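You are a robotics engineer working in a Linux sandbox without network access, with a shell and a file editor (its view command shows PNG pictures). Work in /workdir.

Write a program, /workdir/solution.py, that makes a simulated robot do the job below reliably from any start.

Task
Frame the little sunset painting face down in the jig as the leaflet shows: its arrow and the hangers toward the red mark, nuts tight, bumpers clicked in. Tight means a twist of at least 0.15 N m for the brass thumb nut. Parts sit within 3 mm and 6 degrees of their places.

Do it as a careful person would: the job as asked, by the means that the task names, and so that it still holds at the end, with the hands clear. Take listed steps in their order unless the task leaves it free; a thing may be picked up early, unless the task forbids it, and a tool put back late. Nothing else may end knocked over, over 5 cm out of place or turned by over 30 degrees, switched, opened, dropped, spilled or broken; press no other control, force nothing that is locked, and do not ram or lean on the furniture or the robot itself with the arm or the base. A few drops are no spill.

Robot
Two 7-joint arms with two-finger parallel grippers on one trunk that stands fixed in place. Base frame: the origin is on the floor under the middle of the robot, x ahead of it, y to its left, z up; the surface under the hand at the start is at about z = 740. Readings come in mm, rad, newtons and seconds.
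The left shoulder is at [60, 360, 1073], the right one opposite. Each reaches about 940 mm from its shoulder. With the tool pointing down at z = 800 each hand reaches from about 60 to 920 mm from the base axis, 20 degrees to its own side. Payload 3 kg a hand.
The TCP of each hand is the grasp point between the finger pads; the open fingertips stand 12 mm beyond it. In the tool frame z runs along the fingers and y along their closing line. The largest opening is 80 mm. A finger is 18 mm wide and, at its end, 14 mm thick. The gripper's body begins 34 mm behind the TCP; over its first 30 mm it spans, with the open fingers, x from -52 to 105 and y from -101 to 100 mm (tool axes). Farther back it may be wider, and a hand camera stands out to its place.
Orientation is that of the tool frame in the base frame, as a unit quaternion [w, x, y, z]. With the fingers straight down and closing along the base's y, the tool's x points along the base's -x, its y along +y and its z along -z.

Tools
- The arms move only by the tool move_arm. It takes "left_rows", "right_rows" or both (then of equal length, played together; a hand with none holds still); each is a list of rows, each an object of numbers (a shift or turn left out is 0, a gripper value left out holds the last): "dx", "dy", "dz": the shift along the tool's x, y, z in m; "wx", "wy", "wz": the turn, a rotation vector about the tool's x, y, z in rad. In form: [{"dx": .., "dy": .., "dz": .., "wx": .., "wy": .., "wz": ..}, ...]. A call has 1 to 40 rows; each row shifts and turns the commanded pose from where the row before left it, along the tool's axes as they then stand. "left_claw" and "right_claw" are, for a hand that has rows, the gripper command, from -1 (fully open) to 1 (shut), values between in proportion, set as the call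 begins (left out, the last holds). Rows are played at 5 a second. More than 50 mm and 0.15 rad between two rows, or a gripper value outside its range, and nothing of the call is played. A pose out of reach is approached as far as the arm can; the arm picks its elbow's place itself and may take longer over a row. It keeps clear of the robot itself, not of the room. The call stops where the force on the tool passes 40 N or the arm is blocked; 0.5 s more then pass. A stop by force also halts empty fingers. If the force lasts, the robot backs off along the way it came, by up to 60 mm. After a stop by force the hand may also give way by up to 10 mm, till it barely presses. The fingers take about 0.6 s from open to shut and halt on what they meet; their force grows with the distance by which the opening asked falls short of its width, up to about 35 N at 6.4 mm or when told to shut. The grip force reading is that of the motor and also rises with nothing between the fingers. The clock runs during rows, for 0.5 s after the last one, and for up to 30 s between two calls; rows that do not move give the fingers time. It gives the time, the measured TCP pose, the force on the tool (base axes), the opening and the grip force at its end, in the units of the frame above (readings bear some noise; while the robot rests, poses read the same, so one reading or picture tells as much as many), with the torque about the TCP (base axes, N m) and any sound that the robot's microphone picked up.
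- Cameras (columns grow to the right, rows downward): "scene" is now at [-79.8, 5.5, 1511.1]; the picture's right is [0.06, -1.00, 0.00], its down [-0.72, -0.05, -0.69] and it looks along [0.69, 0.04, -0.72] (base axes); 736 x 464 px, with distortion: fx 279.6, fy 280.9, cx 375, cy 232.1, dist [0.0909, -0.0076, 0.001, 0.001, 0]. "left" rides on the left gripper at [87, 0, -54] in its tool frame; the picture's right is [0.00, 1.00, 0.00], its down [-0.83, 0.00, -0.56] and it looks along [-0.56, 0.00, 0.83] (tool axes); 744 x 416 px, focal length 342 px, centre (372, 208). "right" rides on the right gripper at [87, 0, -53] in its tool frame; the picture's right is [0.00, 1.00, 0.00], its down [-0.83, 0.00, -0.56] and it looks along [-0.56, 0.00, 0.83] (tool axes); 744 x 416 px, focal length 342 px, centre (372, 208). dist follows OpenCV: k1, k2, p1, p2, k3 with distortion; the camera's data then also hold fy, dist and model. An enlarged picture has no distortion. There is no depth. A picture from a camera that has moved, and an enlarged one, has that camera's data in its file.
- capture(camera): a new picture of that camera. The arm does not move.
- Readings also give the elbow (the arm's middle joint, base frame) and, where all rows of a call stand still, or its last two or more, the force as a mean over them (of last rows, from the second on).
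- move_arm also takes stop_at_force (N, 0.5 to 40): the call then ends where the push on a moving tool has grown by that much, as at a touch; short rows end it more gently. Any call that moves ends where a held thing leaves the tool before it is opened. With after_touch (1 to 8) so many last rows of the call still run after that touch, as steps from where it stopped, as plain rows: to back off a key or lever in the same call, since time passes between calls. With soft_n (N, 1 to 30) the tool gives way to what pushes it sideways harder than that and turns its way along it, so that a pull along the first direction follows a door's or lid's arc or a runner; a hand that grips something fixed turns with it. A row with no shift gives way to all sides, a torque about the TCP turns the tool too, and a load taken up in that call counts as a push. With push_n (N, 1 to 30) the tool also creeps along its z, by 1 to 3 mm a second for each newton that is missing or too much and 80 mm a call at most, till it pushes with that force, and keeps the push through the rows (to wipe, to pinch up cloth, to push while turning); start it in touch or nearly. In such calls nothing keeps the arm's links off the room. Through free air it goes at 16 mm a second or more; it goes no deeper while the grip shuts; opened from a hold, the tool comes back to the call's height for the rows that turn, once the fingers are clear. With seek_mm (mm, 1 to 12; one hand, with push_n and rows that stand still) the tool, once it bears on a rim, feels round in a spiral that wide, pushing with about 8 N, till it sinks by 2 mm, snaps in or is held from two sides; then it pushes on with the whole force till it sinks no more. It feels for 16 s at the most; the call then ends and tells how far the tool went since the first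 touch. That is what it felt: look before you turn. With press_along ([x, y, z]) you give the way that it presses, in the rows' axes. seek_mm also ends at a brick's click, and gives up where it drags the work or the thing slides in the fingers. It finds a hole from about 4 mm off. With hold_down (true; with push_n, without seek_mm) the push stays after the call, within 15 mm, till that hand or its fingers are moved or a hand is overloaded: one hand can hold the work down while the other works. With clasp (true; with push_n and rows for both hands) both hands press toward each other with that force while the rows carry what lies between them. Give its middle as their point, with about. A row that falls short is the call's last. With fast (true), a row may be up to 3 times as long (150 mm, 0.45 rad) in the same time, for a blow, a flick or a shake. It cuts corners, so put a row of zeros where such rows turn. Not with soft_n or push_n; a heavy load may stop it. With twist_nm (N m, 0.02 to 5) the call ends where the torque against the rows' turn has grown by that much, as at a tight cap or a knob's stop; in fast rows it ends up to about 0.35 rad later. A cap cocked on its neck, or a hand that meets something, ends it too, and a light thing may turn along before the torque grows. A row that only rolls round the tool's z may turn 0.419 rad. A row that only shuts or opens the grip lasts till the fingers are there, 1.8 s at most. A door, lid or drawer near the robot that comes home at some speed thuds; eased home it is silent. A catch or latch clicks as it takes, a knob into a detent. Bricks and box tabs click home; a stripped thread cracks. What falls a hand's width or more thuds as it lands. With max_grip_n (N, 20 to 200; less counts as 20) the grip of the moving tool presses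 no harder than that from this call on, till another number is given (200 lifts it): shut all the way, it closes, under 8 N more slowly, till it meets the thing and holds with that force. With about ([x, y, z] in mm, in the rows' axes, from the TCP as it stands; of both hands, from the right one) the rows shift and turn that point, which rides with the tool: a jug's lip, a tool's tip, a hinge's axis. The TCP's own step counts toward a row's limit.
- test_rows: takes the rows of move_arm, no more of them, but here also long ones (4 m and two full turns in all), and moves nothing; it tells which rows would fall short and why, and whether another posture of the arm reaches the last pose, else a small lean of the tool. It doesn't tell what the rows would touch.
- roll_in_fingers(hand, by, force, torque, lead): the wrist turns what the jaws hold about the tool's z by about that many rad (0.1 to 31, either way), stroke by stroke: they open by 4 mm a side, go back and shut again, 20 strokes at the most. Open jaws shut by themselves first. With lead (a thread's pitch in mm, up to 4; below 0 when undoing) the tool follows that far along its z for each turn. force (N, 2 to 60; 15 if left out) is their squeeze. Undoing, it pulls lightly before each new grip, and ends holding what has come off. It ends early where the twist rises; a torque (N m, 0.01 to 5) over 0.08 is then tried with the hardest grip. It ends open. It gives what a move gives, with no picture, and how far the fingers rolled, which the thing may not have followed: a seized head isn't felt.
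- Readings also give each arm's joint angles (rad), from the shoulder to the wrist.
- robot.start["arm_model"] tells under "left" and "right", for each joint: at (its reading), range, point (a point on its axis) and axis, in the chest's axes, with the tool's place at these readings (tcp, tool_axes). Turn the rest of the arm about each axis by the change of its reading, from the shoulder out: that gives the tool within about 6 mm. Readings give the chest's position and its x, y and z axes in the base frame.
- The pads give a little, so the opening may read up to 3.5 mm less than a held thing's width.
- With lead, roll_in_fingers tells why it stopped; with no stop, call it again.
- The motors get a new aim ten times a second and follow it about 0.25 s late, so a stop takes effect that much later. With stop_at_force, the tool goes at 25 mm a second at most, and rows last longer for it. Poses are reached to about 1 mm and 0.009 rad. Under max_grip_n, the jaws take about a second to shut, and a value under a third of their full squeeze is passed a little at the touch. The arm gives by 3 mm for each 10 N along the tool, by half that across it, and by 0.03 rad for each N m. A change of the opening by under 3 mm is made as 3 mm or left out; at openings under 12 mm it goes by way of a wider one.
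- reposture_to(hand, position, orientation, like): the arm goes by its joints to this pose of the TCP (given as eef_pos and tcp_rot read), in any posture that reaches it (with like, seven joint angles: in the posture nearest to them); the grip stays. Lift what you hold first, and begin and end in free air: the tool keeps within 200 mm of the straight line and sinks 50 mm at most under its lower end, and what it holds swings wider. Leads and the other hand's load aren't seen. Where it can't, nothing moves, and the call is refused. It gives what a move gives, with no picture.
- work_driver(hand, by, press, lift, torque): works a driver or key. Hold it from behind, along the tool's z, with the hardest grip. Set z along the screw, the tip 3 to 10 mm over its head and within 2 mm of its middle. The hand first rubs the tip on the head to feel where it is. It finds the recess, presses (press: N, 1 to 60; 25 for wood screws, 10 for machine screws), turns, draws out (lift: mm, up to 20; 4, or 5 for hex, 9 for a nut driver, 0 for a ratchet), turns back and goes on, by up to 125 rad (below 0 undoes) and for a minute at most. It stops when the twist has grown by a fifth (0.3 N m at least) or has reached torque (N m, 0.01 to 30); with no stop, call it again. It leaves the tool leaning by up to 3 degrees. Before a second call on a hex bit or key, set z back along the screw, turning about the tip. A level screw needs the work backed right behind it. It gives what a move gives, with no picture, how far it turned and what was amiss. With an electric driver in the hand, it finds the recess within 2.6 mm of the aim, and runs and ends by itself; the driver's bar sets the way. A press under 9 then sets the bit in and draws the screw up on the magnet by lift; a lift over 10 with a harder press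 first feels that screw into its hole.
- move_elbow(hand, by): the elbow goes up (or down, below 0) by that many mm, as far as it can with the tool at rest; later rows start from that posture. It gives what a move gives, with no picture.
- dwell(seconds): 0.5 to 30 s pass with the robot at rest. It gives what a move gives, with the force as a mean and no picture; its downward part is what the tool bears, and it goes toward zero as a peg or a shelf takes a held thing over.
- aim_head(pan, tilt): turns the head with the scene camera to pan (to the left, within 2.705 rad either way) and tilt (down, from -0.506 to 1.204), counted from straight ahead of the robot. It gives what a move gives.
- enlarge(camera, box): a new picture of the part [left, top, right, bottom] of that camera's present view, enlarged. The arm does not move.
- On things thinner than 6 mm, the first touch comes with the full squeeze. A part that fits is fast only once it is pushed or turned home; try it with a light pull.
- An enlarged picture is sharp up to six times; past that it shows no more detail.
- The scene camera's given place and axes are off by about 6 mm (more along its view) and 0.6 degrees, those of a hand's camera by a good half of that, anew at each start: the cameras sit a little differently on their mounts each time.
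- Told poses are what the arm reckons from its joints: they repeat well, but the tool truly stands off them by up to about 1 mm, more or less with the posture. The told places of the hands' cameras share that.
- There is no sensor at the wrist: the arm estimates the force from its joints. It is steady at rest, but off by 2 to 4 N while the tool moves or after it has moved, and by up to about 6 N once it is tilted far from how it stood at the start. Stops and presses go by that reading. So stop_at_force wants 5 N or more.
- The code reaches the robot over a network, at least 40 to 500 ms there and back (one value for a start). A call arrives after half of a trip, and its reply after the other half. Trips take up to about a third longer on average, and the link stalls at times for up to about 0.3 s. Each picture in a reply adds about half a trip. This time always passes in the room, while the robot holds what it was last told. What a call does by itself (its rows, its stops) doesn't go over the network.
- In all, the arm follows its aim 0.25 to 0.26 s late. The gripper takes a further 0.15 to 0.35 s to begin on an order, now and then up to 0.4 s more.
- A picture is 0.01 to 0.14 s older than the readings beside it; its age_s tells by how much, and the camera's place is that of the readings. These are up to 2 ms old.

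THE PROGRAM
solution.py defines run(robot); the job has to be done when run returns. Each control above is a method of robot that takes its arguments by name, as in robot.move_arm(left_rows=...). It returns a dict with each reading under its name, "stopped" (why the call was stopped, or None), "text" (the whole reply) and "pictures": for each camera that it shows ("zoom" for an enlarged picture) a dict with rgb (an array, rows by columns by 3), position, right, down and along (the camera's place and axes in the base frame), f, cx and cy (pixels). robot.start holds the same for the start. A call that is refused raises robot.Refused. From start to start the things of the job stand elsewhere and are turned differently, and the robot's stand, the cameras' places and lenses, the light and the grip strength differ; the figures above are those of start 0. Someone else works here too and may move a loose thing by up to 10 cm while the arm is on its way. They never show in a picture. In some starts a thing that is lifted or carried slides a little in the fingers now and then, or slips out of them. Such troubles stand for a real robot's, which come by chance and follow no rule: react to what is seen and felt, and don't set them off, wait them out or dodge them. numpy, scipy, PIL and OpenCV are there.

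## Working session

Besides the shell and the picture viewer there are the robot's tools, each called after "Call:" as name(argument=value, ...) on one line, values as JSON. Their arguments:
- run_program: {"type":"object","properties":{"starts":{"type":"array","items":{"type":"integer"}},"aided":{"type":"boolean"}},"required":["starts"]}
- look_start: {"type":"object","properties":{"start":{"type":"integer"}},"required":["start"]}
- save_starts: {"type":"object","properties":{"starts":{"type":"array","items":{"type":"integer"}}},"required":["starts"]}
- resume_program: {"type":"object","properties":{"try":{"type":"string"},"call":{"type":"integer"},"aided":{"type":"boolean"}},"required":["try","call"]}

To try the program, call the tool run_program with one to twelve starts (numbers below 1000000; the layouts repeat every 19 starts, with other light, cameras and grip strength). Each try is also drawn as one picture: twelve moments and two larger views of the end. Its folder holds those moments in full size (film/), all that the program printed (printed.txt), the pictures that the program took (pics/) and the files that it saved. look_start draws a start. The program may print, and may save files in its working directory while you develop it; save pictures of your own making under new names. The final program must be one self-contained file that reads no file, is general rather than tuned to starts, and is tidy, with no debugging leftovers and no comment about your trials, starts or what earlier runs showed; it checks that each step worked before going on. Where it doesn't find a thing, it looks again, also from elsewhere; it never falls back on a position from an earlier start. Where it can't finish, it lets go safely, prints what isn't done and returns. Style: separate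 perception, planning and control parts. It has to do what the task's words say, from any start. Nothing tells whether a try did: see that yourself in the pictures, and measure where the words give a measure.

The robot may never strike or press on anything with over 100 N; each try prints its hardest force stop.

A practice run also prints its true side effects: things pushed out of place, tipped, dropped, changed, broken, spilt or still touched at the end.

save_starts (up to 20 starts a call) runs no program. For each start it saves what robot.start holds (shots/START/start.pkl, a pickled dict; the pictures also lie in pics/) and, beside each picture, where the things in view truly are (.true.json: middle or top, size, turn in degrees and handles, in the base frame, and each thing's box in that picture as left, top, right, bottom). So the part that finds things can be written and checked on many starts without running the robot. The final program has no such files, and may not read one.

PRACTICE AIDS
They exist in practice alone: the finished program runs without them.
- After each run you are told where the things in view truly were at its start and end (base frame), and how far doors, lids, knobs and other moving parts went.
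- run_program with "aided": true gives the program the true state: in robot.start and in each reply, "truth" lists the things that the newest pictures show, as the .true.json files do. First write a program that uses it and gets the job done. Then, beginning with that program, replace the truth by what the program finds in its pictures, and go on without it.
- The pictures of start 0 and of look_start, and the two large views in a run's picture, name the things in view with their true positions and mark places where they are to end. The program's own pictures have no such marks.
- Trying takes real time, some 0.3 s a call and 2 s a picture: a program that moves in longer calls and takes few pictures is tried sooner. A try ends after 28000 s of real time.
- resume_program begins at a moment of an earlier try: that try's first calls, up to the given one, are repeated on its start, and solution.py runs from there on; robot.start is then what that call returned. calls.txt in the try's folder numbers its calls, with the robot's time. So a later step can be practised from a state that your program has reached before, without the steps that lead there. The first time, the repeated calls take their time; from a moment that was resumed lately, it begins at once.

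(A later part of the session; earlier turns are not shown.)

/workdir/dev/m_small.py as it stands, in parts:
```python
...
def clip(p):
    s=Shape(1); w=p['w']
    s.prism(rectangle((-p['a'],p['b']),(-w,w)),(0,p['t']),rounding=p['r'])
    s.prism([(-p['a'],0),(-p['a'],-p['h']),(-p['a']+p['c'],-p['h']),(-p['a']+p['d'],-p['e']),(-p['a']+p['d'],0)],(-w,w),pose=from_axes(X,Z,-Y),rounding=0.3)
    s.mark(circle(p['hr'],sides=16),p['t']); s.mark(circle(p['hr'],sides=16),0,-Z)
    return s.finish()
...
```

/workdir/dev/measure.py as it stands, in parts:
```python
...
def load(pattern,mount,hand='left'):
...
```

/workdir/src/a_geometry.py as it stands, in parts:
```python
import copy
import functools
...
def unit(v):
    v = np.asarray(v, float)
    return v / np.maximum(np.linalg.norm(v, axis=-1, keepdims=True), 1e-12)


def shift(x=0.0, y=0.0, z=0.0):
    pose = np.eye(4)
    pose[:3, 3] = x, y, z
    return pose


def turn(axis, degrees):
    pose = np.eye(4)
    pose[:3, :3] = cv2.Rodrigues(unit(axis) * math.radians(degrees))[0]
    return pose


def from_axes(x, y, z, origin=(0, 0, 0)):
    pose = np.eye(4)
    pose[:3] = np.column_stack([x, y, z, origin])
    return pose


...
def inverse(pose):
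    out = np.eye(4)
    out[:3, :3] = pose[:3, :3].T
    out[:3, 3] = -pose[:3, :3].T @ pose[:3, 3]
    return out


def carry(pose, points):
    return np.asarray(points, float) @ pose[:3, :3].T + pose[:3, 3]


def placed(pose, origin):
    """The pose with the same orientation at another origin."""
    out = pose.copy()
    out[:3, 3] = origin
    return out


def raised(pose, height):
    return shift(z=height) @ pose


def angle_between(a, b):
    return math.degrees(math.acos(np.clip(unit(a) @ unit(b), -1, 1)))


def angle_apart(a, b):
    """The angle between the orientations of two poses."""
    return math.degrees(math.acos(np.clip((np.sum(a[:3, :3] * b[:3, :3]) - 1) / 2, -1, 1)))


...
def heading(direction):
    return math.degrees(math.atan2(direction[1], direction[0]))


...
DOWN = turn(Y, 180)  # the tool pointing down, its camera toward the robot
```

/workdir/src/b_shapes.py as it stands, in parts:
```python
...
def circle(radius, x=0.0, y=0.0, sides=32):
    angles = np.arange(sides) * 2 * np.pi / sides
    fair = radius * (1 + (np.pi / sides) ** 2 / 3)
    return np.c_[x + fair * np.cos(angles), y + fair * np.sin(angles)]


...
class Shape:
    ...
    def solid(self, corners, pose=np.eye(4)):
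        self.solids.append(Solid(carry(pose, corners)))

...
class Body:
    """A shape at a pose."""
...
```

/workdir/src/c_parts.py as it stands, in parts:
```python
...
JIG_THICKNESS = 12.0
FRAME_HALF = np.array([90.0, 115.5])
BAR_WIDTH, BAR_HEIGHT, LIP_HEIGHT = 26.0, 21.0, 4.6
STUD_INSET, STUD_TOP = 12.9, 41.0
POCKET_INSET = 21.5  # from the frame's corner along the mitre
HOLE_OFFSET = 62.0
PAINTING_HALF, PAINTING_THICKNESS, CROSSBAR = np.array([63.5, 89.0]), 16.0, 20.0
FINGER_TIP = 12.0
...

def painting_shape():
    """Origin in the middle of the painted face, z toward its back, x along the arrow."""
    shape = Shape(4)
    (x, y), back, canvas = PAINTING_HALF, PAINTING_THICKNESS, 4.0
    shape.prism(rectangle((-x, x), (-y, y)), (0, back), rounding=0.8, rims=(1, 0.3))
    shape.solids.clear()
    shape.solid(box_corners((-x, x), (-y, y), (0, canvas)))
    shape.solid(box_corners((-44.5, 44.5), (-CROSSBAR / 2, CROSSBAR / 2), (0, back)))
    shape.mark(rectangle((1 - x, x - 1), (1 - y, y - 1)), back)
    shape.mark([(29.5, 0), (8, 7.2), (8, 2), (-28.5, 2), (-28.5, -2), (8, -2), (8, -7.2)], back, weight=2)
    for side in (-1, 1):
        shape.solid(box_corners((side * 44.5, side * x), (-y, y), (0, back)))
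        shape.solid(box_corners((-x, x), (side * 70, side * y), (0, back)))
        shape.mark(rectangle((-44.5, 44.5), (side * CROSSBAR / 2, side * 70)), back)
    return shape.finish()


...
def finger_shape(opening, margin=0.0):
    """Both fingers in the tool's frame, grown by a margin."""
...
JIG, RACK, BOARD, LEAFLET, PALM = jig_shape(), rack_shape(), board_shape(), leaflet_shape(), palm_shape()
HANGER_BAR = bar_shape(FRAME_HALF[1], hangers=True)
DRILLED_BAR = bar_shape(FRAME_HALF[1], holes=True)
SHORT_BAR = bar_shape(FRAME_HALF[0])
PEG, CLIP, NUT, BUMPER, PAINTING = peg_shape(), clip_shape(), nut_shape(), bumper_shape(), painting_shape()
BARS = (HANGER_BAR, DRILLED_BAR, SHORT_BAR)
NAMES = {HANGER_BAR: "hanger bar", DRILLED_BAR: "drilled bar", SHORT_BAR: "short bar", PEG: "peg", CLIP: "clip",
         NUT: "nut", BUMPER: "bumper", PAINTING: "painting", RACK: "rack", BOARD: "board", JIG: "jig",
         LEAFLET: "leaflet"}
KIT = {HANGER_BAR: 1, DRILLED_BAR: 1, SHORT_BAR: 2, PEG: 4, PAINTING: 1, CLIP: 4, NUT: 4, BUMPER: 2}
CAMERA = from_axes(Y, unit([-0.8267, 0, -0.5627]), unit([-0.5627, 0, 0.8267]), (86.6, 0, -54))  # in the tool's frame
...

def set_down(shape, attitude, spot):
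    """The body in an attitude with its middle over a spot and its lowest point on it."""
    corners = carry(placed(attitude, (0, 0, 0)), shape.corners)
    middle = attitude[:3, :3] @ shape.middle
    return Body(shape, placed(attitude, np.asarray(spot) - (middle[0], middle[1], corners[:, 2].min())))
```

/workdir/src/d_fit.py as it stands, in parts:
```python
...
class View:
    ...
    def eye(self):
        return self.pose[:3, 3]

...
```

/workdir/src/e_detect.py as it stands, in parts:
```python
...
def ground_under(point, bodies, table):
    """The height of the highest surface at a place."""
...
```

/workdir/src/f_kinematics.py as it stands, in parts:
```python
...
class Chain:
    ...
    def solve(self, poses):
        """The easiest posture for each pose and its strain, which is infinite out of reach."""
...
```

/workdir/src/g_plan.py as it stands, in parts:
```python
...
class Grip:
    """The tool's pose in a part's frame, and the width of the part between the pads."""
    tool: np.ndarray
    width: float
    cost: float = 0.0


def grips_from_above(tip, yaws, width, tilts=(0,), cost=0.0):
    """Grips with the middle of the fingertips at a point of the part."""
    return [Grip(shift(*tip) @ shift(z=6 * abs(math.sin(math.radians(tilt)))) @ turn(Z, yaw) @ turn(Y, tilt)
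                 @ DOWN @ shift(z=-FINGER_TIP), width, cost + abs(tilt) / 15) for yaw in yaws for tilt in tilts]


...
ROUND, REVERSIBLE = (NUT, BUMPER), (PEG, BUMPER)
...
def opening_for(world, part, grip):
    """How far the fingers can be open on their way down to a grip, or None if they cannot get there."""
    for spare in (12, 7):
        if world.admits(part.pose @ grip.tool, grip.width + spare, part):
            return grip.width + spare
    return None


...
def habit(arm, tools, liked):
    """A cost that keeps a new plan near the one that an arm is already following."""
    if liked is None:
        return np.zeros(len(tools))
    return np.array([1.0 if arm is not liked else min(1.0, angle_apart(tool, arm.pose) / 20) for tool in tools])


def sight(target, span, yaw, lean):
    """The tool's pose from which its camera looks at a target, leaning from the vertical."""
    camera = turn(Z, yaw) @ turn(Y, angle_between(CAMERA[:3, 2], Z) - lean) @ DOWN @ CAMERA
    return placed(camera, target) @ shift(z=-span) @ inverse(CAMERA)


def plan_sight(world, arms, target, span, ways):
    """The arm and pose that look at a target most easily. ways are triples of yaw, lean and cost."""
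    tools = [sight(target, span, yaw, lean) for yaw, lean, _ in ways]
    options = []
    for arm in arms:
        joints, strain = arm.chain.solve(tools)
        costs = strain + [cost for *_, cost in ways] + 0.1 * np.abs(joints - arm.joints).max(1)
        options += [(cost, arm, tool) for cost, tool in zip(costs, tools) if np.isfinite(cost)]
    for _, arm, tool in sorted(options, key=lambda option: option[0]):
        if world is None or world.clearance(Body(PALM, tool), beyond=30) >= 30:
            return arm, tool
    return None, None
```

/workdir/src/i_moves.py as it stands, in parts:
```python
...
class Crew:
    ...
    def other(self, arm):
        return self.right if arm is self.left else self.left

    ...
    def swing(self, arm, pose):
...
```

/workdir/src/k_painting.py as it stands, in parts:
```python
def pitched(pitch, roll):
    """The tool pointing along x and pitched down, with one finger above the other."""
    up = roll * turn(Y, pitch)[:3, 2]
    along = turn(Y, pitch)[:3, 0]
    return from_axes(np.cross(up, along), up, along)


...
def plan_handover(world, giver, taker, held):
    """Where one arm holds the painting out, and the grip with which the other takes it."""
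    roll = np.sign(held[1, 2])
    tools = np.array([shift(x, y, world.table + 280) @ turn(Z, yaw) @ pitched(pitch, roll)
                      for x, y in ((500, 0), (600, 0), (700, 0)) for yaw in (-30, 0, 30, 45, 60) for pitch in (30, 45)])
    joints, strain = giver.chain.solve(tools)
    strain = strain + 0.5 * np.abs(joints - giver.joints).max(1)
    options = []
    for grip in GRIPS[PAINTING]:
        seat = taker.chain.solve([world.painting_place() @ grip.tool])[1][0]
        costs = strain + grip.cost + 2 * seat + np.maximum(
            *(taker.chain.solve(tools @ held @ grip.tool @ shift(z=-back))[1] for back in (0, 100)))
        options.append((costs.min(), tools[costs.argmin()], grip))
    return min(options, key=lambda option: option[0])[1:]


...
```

View /tmp/m.jpg

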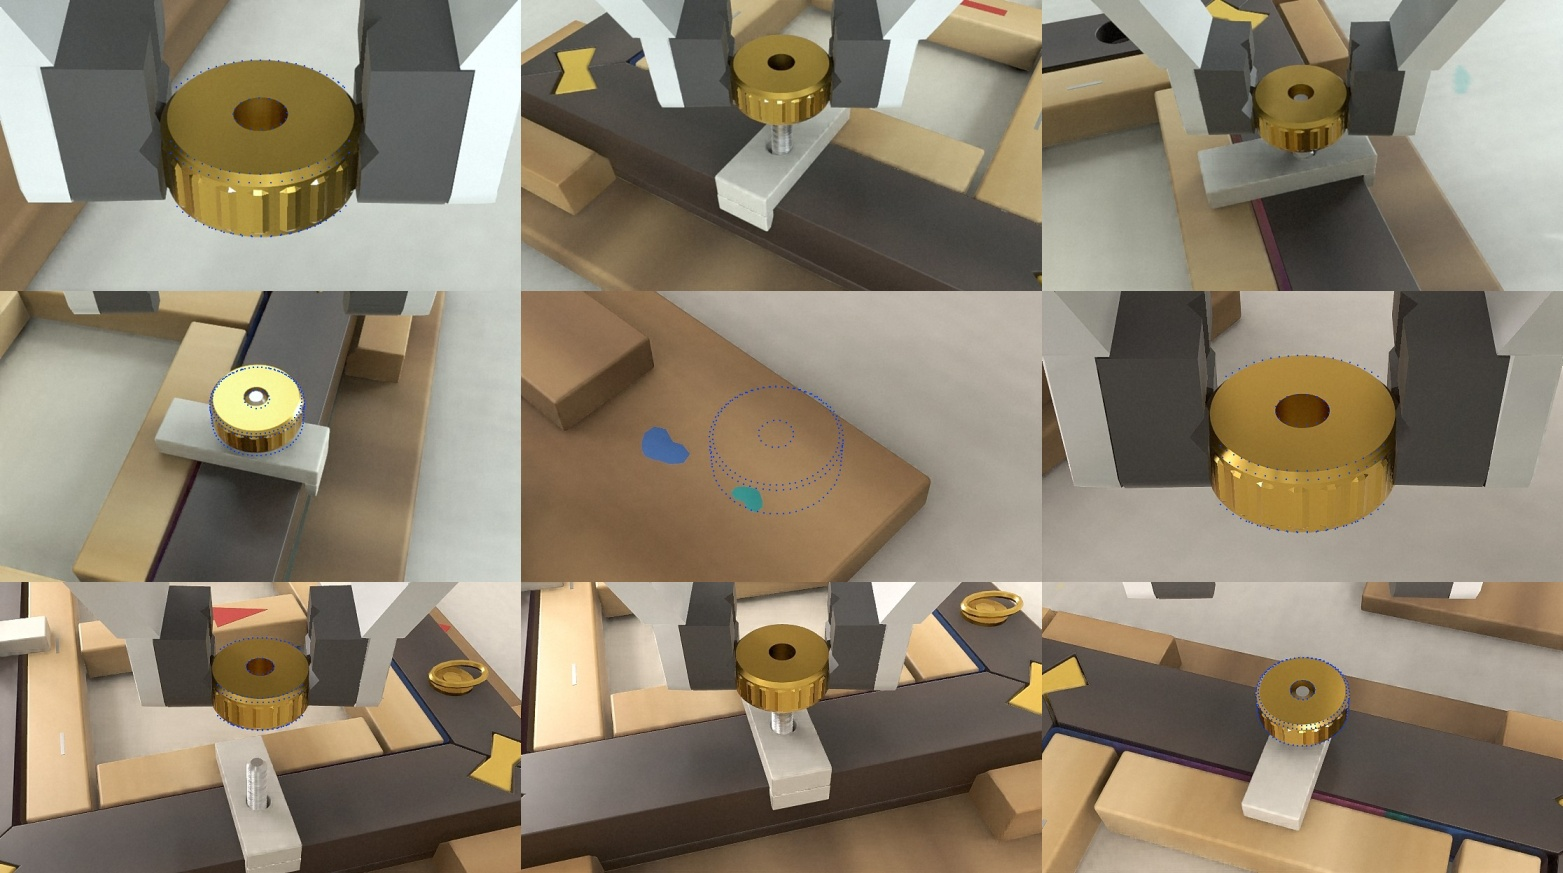

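```bash
cd /workdir; mkdir -p old; cp -r src old/src_ctx2; python3 - <<'E'
import re
s=open('src/c_parts.py').read()
s=s.replace('''

def set_down(shape''','''ROUND = (NUT, BUMPER)


def stances(shape, side):
    """The directions in a part's frame that point up when it rests on level ground, each with the
    quarter turns that it then lacks to stand upright. Round parts may lie with a given side up."""
    if shape is PEG:
        return [(sign * axis, lack) for sign in (1, -1) for axis, lack in ((Z, 0), (Y, 1), (X, 1))]
    if shape is CLIP:
        return [(turn(Y, 7)[2, :3], 0), (Y, 1), (-Y, 1), (-Z, 2)]
    if shape in ROUND:
        side = unit(side * (1, 1, 0) + (1e-9, 0, 0))
        return [(Z, 0), (side, 1), (-side, 1), (-Z, 2 if shape is NUT else 0)]
    return [(Z, 0)]


def stance(body):
    """The nearest stance of a body, the quarter turns that it lacks, and the angle to it."""
    up = body.pose[2, :3]
    nearest, lack = max(stances(body.shape, up), key=lambda pair: pair[0] @ up)
    return nearest, lack, angle_between(nearest, up)


def alike(body, pose):
    """Of the poses in which a body looks the same, the one nearest to a given pose."""
    if body.shape in ROUND:
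        axis = body.pose[:3, 2] * (-1 if body.shape is BUMPER and body.pose[:3, 2] @ pose[:3, 2] < 0 else 1)
        return placed(swing(pose[:3, 2], axis) @ pose, body.pose[:3, 3])
    twins = [np.eye(4)] + [turn(axis, 180) for axis in (X, Y, Z) if body.shape is PEG]
    return min((body.pose @ twin for twin in twins), key=lambda twin: angle_apart(twin, pose))


def set_down(shape''')
s+='''def laid_flat(body, ground):
    """The body in its nearest stance on the ground."""
    return set_down(body.shape, body.pose @ swing(stance(body)[0], body.pose[2, :3]), (*body.middle[:2], ground))


'''
s=s.replace("corners[:, 2].min())))\n\ndef laid","corners[:, 2].min())))\n\n\ndef laid")
open('src/c_parts.py','w').write(s)
E
tail -15 src/c_parts.py
cat > src/g_world.py <<'E'


# =============================================================================
# Planning: what is where, and where it belongs.
# =============================================================================

# The leaflet's steps. Sides count counter-clockwise from the red mark, and a corner follows its side.
STEPS = [(HANGER_BAR, [("bar", 0)]), (DRILLED_BAR, [("bar", 2)]), (SHORT_BAR, [("bar", 1), ("bar", 3)])] + [
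    (shape, [(NAMES[shape], k) for k in range(KIT[shape])]) for shape in (PEG, PAINTING, CLIP, NUT, BUMPER)]
MITRE_EASE = 0.6  # how far each bar is set outward, so that the mitres have some room


@dataclass(eq=False)
class Part(Body):
    """A loose part with the views that showed it, and how well they did."""
    support: float = 1.0
    views: list = field(default_factory=list)
    failures: int = 0

    @property
    def certain(self):
        return self.support > 0.55


def pocket_between(first, second):
    """A peg's pose in the pocket of two bars, and how far the pocket's halves are apart along and across it."""
    inset = POCKET_INSET / math.sqrt(2)
    a, b = (carry(bar.pose, (sign * (bar.shape.high[0] - inset), inset, BAR_HEIGHT - PEG.high[2]))
            for bar, sign in ((first, 1), (second, -1)))
    pose = shift(*(a + b) / 2) @ turn(Z, heading(first.pose[:3, 0] + second.pose[:3, 0]))
    return pose, ((b - a) @ pose[:3, :3])[:2]


class World:
    """What is known of the table and the things on it."""

    def __init__(self, jig):
        self.jig = jig
        self.fixtures = [jig]        # things that are to stay where they are
        self.loose = []              # parts that are not built in
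        self.built = {}              # parts that are, by their place
        self.fast = set()            # the places whose nut is tight or whose bumper is home
        self.top = jig.corners       # points known to lie over the table

    @property
    def table(self):
        return self.jig.pose[2, 3] - JIG_THICKNESS

    def bodies(self, *but):
        every = self.fixtures + list(self.built.values()) + [part for part in self.loose if part.certain]
        return [body for body in every if body not in but]

    def screens(self, *but):
        """The bodies that may hide a part."""
        return [body for body in self.bodies(*but) if body.shape not in (JIG, BOARD, LEAFLET)]

    def missing(self, shape):
        return KIT[shape] - sum(body.shape is shape for body in self.bodies())

    def ground(self, point, *but):
        return ground_under(point, self.bodies(*but), self.table)

    def clearance(self, body, *but, beyond=12.0):
        gaps = [body.clearance(other, beyond) for other in self.bodies(*but)]
        return min(body.corners[:, 2].min() - self.table, beyond, *gaps)

    def admits(self, tool, opening, *but, heights=(0, 10, 25, 50)):
        """Whether the hand can come down to a pose without touching anything."""
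        return all(self.clearance(Body(shape, raised(tool, height)), *but, beyond=gap + 1) > gap
                   for height in heights for shape, gap in ((finger_shape(round(opening)), 0.6), (PALM, 3.0)))

    def step(self):
        """The kind of part that is due and the places that lack one, or None when all are built in."""
        for shape, places in STEPS:
            lacking = [place for place in places if place not in self.built]
            if lacking:
                return shape, lacking
        return None

    def hosts(self, place):
        """The bars that take up the part of a place."""
        kind, k = place
        sides = {"bar": (), "peg": (k, k + 1), "painting": range(4), "bumper": (2,)}.get(kind, (k,))
        return [self.built["bar", side % 4] for side in sides]

    def goal(self, place):
        """The pose of the part that belongs in a place."""
        (kind, k), hosts = place, self.hosts(place)
        if kind == "bar":
            return self.jig.pose @ turn(Z, 90 * k) @ shift(FRAME_HALF[k % 2] + MITRE_EASE) @ turn(Z, 90)
        if kind == "peg":
            return pocket_between(*hosts)[0]
        if kind == "painting":
            along = sum((bar.pose @ turn(Z, -90 * side - 90))[:3, 0] for side, bar in enumerate(hosts))
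            pose = placed(turn(Z, heading(along)), self.jig.pose[:3, 3])
            middles = carry(inverse(pose), [bar.pose[:3, 3] for bar in hosts])
            return pose @ shift(middles[::2, 0].mean(), middles[1::2, 1].mean(), LIP_HEIGHT)
        top = hosts[0].pose @ shift(0, STUD_INSET, BAR_HEIGHT)
        if kind == "bumper":
            return top @ shift((1 - 2 * k) * HOLE_OFFSET, 0, BUMPER.high[2] - HOLE_DEPTH)
        return top @ shift(z=CLIP.high[2] if kind == "nut" else 0) @ turn(Z, 90)

    def in_jig(self, part):
        """Whether a part lies where the frame is to be built."""
        corners = carry(inverse(self.jig.pose), part.corners)
        return np.any(np.all(np.abs(corners[:, :2]) < FRAME_HALF + 4, axis=1))

    def free_spots(self, part, avoided=()):
        """Places on the table and the board with room for a part: pairs of a point and the room round it."""
        cell, low = 4.0, self.top[:, :2].min(0) - 20
        size = np.ceil((self.top[:, :2].max(0) + 20 - low) / cell).astype(int)
        surfaces = [(self.top, self.table)] + [(body.corners, self.table + 8)
                                               for body in self.fixtures if body.shape is BOARD]
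        solids = [carry(body.pose, solid.corners)
                  for body in (*self.bodies(part), *avoided) for solid in body.shape.solids]
        spots = []
        for outline, height in surfaces:
            mask = np.zeros(size[::-1], np.uint8)
            for points, value in [(outline, 1)] + [(each, 0) for each in solids if each[:, 2].max() > height + 3]:
                cv2.fillConvexPoly(mask, cv2.convexHull(np.round((points[:, :2] - low) / cell).astype(np.int32)), value)
            room = cv2.distanceTransform(mask, cv2.DIST_L2, 5) * cell
            while room.max() > part.shape.radius + 9:
                row, column = np.unravel_index(room.argmax(), room.shape)
                spots.append((np.r_[low + cell * np.array([column, row]), height], float(room.max())))
                cv2.circle(room, (int(column), int(row)), round(45 / cell), 0, -1)
        return spots
E
cat > src/h_plan.py <<'E'


# =============================================================================
# Planning: how to take hold of a part, and where to put it down.
# =============================================================================

@dataclass(eq=False)
class Grip:
    """The tool's pose in a part's frame, and the width of the part between the pads."""
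    tool: np.ndarray
    width: float
    cost: float = 0.0


@dataclass(eq=False)
class Plan:
    """Which arm takes a part and how, and where it goes. Without a place, it is only put down elsewhere."""
    part: Part
    arm: object
    grip: Grip
    opening: float
    place: tuple = None
    goal: np.ndarray = None


def leaning(yaw, lean):
    """The tool pointing down, but leaning so that its camera rises."""
    return turn(Z, yaw) @ turn(Y, lean) @ DOWN


def grips_from_above(tip, yaws, width, cost=0.0):
    """Grips with the middle of the fingertips at a point of the part."""
    return [Grip(shift(*tip) @ shift(z=6 * abs(math.sin(math.radians(lean)))) @ leaning(yaw, lean)
                 @ shift(z=-FINGER_TIP), width, cost + abs(lean) / 15) for yaw in yaws for lean in (0, -12, 12, -24, 24)]


# The grips with which a part can be built in.
GRIPS = {
    **{bar: [grip for x in (0, -30, 30) for grip in grips_from_above((x, BAR_WIDTH / 2, 7), (0, 180), BAR_WIDTH, abs(x) / 20)]
       for bar in BARS},
    PEG: grips_from_above((0, 0, -0.5), (0, 180), 10.5) + grips_from_above((0, 0, -0.5), (90, 270), 22, 3),
    CLIP: grips_from_above((2, 0, 0), (0, 180), 14),
    NUT: grips_from_above((0, 0, 3), range(0, 360, 30), 21.8),
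    PAINTING: grips_from_above((0, 0, 6.5), (0, 180), CROSSBAR),
    BUMPER: grips_from_above((0, 0, -1), range(0, 360, 30), 14),
}
# The lines along which the fingers can close on a part: a point, the direction, the width and a cost.
HANDLES = {
    **{bar: [((x, BAR_WIDTH / 2, 13), Y, BAR_WIDTH, abs(x) / 20) for x in (0, -30, 30)] for bar in BARS},
    PEG: [((0, 0, 0), X, 22, 0), ((0, 0, 0), Y, 10.5, 0.5), ((0, 0, 0), Z, 13, 0)],
    CLIP: [((x, 0, 2.85), Y, 14, abs(x - 2) / 15) for x in (2, 17, -9)]
          + [((4.3, 0, 2.85), X, 42, 0.5), ((6, 0, 2.85), Z, 5.7, 1)],
    NUT: [((0, 0, 5.5), Z, 11, 2)],
    BUMPER: [((0, 0, 0), Z, 17, 1)],
}
LEAN_LIMITS = (-32, 46)  # beyond these the camera or the hand's body meets the table


def handles(part):
    found = list(HANDLES[part.shape])
    if part.shape in ROUND:
        up = part.pose[2, :3]
        yaws = range(0, 180, 30) if abs(up[2]) > 0.97 else [heading(up) + 90]
        middle = (0, 0, 7.1 if part.shape is NUT else 0)
        found += [(middle, turn(Z, yaw)[:3, 0], 2 * part.shape.high[0], 0) for yaw in yaws]
    return found


def lowest(shape, pose):
    return carry(pose, shape.corners)[:, 2].min()


def loose_grips(part):
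    """The grips with which a part can be lifted as it lies."""
    grips = []
    for point, axis, width, cost in handles(part):
        point, line = carry(part.pose, point), part.pose[:3, :3] @ axis
        for y, lean in itertools.product((line, -line) if abs(line[2]) < 0.35 else (), (0, -12, 12, -24, 24, 36, 46)):
            z = unit(y * y[2] - Z)
            tool = from_axes(np.cross(y, z), y, z, point) @ turn(Y, lean) @ shift(z=-3)
            tips = lowest(finger_shape(round(width + 7)), tool)
            least = max(0.0, lowest(part.shape, part.pose) + 1.3 - tips)
            grips += [Grip(inverse(part.pose) @ raised(tool, least + more), width, cost + abs(lean) / 25 + more / 3)
                      for more in (0, 3, 6) if not more or tips + least + more < point[2] - 2]
    return grips


def opening_for(world, part, grip):
    """How far the fingers can be open on their way down to a grip, or None if they cannot get there."""
    for spare in (12, 7):
        if world.admits(part.pose @ grip.tool, grip.width + spare, part):
            return grip.width + spare
    return None


def habit(arm, tools):
    """A cost that keeps a new plan near the one that an arm is already following."""
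    return np.array([0.3 * min(1.0, angle_apart(tool, arm.pose) / 20) + 0.3 * arm.parked for tool in tools])


def upright(part):
    """Whether a part stands as it is built in, but for its heading."""
    _, lack, angle = stance(part)
    return lack == 0 and angle < 15


def plan_direct(world, arms, part, places):
    """A grip with which one arm can both take a part and build it in at one of the places."""
    if not upright(part):
        return None
    if part.pose[2, 2] < 0:
        part.pose = part.pose @ turn(X, 180)
    spins = range(0, 360, 30) if part.shape in ROUND else (0, 180) if part.shape is PEG else (0,)
    ends = [(place, world.goal(place) @ turn(Z, spin)) for place in places for spin in spins]
    grips = GRIPS[part.shape]
    picks = np.array([part.pose @ grip.tool for grip in grips])
    costs = []
    for arm in arms:
        pick = arm.chain.solve(picks)[1] + [grip.cost for grip in grips] + habit(arm, picks)
        seat = arm.chain.solve([goal @ grip.tool for grip in grips for _, goal in ends])[1]
        costs.append(pick[:, None] + 2 * seat.reshape(len(grips), -1))
    costs, openings = np.array(costs), {}
    for a, g, e in zip(*np.unravel_index(np.argsort(costs, axis=None), costs.shape)):
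        if costs[a, g, e] > 12:
            break
        if g not in openings:
            openings[g] = opening_for(world, part, grips[g])
        if openings[g] and world.admits(raised(ends[e][1] @ grips[g].tool, 8), grips[g].width + 8, part):
            return Plan(part, arms[a], grips[g], openings[g], *ends[e])
    return None


def rests(shape, grip):
    """The ways to put down a part in a grip: the quarter turns that it then lacks,
    the tool's lean, and the angle by which the part has to settle by itself."""
    for up, lack in stances(shape, np.cross(grip.tool[:3, 1], Z)):
        x, y, z = up @ grip.tool[:3, :3]
        needed = math.degrees(math.atan2(x, -z))
        lean = float(np.clip(needed, *LEAN_LIMITS))
        if abs(y) < 0.25 and abs(needed - lean) < 15:
            yield lack, lean, abs(needed - lean)


def pick_options(world, arms, part):
    """The ways to lift a part and put it down again, the best first: the quarter turns
    that it then lacks, a plan without a goal, and the tool's lean at the end."""
    grips, options, openings = loose_grips(part), [], {}
    picks = [part.pose @ grip.tool for grip in grips]
    for arm in arms if grips else ():
        for grip, strain in zip(grips, arm.chain.solve(picks)[1] + habit(arm, picks)):
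            options += [(20 * lack + settling / 4 + abs(lean) / 40 + grip.cost + strain, lack, arm, grip, lean)
                        for lack, lean, settling in rests(part.shape, grip) if strain < 9]
    for _, lack, arm, grip, lean in sorted(options, key=lambda option: option[0]):
        if grip not in openings:
            openings[grip] = opening_for(world, part, grip)
        if openings[grip]:
            yield lack, Plan(part, arm, grip, openings[grip]), lean


def landings(world, plan, lean, spots):
    """The poses in which a plan's arm can let its part go at the spots, the best first.
    spots are pairs of a point and a cost."""
    part, grip = plan.part, plan.grip
    goal = set_down(part.shape, leaning(0, lean) @ inverse(grip.tool), (0, 0, 0.3)).pose
    goal = raised(goal, max(0.0, 1.3 - lowest(finger_shape(round(grip.width)), goal @ grip.tool)))
    goals = [shift(*point) @ turn(Z, yaw) @ goal for point, _ in spots for yaw in range(0, 360, 30)]
    if goals:
        costs = plan.arm.chain.solve(np.array(goals) @ grip.tool)[1] + np.repeat([cost for _, cost in spots], 12)
        for k in np.argsort(costs):
            if (costs[k] < 14 and world.admits(goals[k] @ grip.tool, grip.width + 14, part)
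                    and world.clearance(Body(part.shape, raised(goals[k], 8)), part) > 6):
                yield goals[k], spots[k // 12][0]


def rated_spots(world, part, takers):
    """The free spots, each with a cost that is low if it is roomy, near and easy for one of the takers."""
    spots = world.free_spots(part, hook_room(world))
    if not spots:
        return []
    tools = [shift(*point + 15 * Z) @ leaning(yaw, 0) for point, _ in spots for yaw in (-60, 0, 60)]
    strains = np.min([arm.chain.solve(tools)[1].reshape(-1, 3).min(1) for arm in takers], axis=0)
    return [(point, min(strain, 6) + max(0, 55 - room) / 12 + np.linalg.norm(point - part.middle) / 400)
            for (point, room), strain in zip(spots, strains)]


def plan_shift(world, arms, part, places=None):
    """A way to put a part down at a free spot, as nearly upright as can be. If it is
    due at one of the places, it has to be a step nearer to that from there."""
    def leads_on(goal, ground, lack):
        pose, part.pose = part.pose, laid_flat(Body(part.shape, goal), ground).pose
        if lack:
            good = next(pick_options(world, arms, part), (lack,))[0] < lack
        else:
            good = plan_direct(world, arms, part, places) is not None
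        part.pose = pose
        return good

    seats = [world.goal(place) @ shift(z=15) @ leaning(yaw, 0) for place in places or () for yaw in range(0, 360, 90)]
    takers = [arm for arm in arms if seats and arm.chain.solve(seats)[1].min() < 4] or arms
    spots, tried = rated_spots(world, part, takers), collections.Counter()
    for lack, plan, lean in pick_options(world, arms, part):
        tried[plan.arm, lack] += 1
        if tried[plan.arm, lack] <= 2:
            for goal, point in itertools.islice(landings(world, plan, lean, spots), 12):
                if not places or leads_on(goal, point[2], lack):
                    plan.goal = goal
                    return plan
    return None


def plan_for(world, arms, parts, places):
    """The next move that brings one of the parts to one of the places, or nearer to it."""
    parts = sorted(parts, key=lambda part: (part.failures, part.middle[1]))
    planners = itertools.product((plan_direct, plan_shift), parts)
    return next(filter(None, (planner(world, arms, part, places) for planner, part in planners)), None)


def plan_room(world, arms, part):
    """A move that takes a neighbour away from a part that the fingers cannot get at."""
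    gaps = {other: part.clearance(other, 60) for other in world.loose
            if other is not part and other.certain and other.shape in HANDLES}
    near = sorted((other for other in gaps if gaps[other] < 60), key=gaps.get)
    return next(filter(None, (plan_shift(world, arms, other) for other in near)), None)


def sight(target, span, yaw, lean):
    """The tool's pose from which its camera looks at a target, leaning from the vertical."""
    camera = leaning(yaw, angle_between(CAMERA[:3, 2], Z) - lean) @ CAMERA
    return placed(camera, target) @ shift(z=-span) @ inverse(CAMERA)


def plan_sight(world, arms, target, span, ways):
    """The arm and pose that look at a target most easily. ways are triples of yaw, lean and cost."""
    tools = [sight(target, span, yaw, lean) for yaw, lean, _ in ways]
    options = []
    for arm in arms:
        joints, strain = arm.chain.solve(tools)
        costs = strain + [cost for *_, cost in ways] + 0.1 * np.abs(joints - arm.joints).max(1)
        options += [(cost, arm, tool) for cost, tool in zip(costs, tools) if np.isfinite(cost)]
    for _, arm, tool in sorted(options, key=lambda option: option[0]):
        if world is None or world.clearance(Body(PALM, tool), beyond=30) >= 30:
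            return arm, tool
    return None, None


def from_above(yaw):
    return [(yaw, lean, (lean / 15) ** 2) for lean in range(-30, 31, 10)]


def slanting(yaw, lean):
    return [(yaw + turned, lean + more, abs(turned) / 20 + more / 10) for turned in (-20, 0, 20) for more in (0, 10, 20)]


# The painting lies face up on its rack. One hand hooks a finger under its end, tips it up,
# grips it and holds it out. The other takes it by the crossbar on its back.

def pitched(pitch):
    """The tool pointing along x and pitched down, with one finger above the other."""
    along, _, up = turn(Y, pitch)[:3, :3].T
    return from_axes(np.cross(up, along), up, along)


def hook_path(painting, aside):
    """The tool's poses that put the lower finger under the painting's right end, and tip it up."""
    inward = painting.pose[:3, 1] * np.sign(painting.pose[1, 1])
    edge = (shift(*painting.pose[:3, 3] - PAINTING_THICKNESS * Z) @ turn(Z, heading(inward))
            @ shift(-PAINTING_HALF[1], aside))
    pivot, depth, steep, flat = PAINTING_HALF[1] + 46.7, 10.0, 48.0, 26.0

    def tool(tilt, pitch, below=0.0, back=0.0):
        prop = carry(shift(pivot) @ turn(Y, tilt), (depth - back - pivot, 0, -below))
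        return edge @ shift(*prop) @ pitched(pitch) @ shift(0, 40, 6.5)

    return ([tool(0, steep, -22, 50), tool(0, steep, 3, depth + 4), tool(0, steep, 3)]
            + [tool(11 * k, steep + (flat - steep) * k) for k in np.linspace(0, 1, 5)])


def hook_bodies(painting, aside):
    return [Body(shape, tool) for tool in hook_path(painting, aside) for shape in (finger_shape(80), PALM)]


def hook_room(world):
    """The space that is to be kept free for taking the painting off its rack."""
    return [body for part in world.loose if part.shape is PAINTING and not upright(part) for body in hook_bodies(part, 0)]


def plan_hook(world, arms, painting):
    """The arm that hooks the painting, how far aside from the middle of its end, and the parts in the way."""
    options = []
    for arm, aside in itertools.product(arms, (0, -15, 15, -30, 30)):
        strain = arm.chain.solve(hook_path(painting, aside))[1].max()
        touched = [other for other in world.bodies(painting) if np.isfinite(strain)
                   and min(body.clearance(other, 5) for body in hook_bodies(painting, aside)) < 3]
        if np.isfinite(strain) and all(other in world.loose for other in touched):
            options.append((strain + abs(aside) / 15 + 4 * len(touched), arm, aside, touched))
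    return min(options, key=lambda option: option[0])[1:] if options else None


def plan_handover(world, giver, taker):
    """Where one arm holds the painting out, and the grip with which the other takes it."""
    tools = np.array([shift(x, 0, world.table + 280) @ turn(Z, yaw) @ pitched(pitch)
                      for x in (500, 600, 700) for yaw in (-30, 0, 30, 45, 60) for pitch in (30, 45)])
    joints, strain = giver.chain.solve(tools)
    strain = strain + 0.5 * np.abs(joints - giver.joints).max(1)
    options = []
    for grip in GRIPS[PAINTING]:
        seat = taker.chain.solve([world.goal(("painting", 0)) @ grip.tool])[1][0]
        costs = strain + grip.cost + 2 * seat + np.maximum(
            *(taker.chain.solve(tools @ giver.load.pose @ grip.tool @ shift(z=-back))[1] for back in (0, 100)))
        options.append((costs.min(), tools[costs.argmin()], grip))
    return min(options, key=lambda option: option[0])[1:]
E
rm src/g_plan.py src/k_painting.py; mv src/h_arm.py src/i_arm.py; mv src/i_moves.py src/j_crew.py; mv src/j_skills.py src/l_skills.py
sed -i 's/^import copy/import collections\nimport copy/' src/a_geometry.py
sed -i 's/^HOLE_OFFSET = 62.0/HOLE_OFFSET, HOLE_DEPTH = 62.0, 8.0/' src/c_parts.py
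```

```text
    return min((body.pose @ twin for twin in twins), key=lambda twin: angle_apart(twin, pose))


def set_down(shape, attitude, spot):
    """The body in an attitude with its middle over a spot and its lowest point on it."""
    corners = carry(placed(attitude, (0, 0, 0)), shape.corners)
    middle = attitude[:3, :3] @ shape.middle
    return Body(shape, placed(attitude, np.asarray(spot) - (middle[0], middle[1], corners[:, 2].min())))


def laid_flat(body, ground):
    """The body in its nearest stance on the ground."""
    return set_down(body.shape, body.pose @ swing(stance(body)[0], body.pose[2, :3]), (*body.middle[:2], ground))
```

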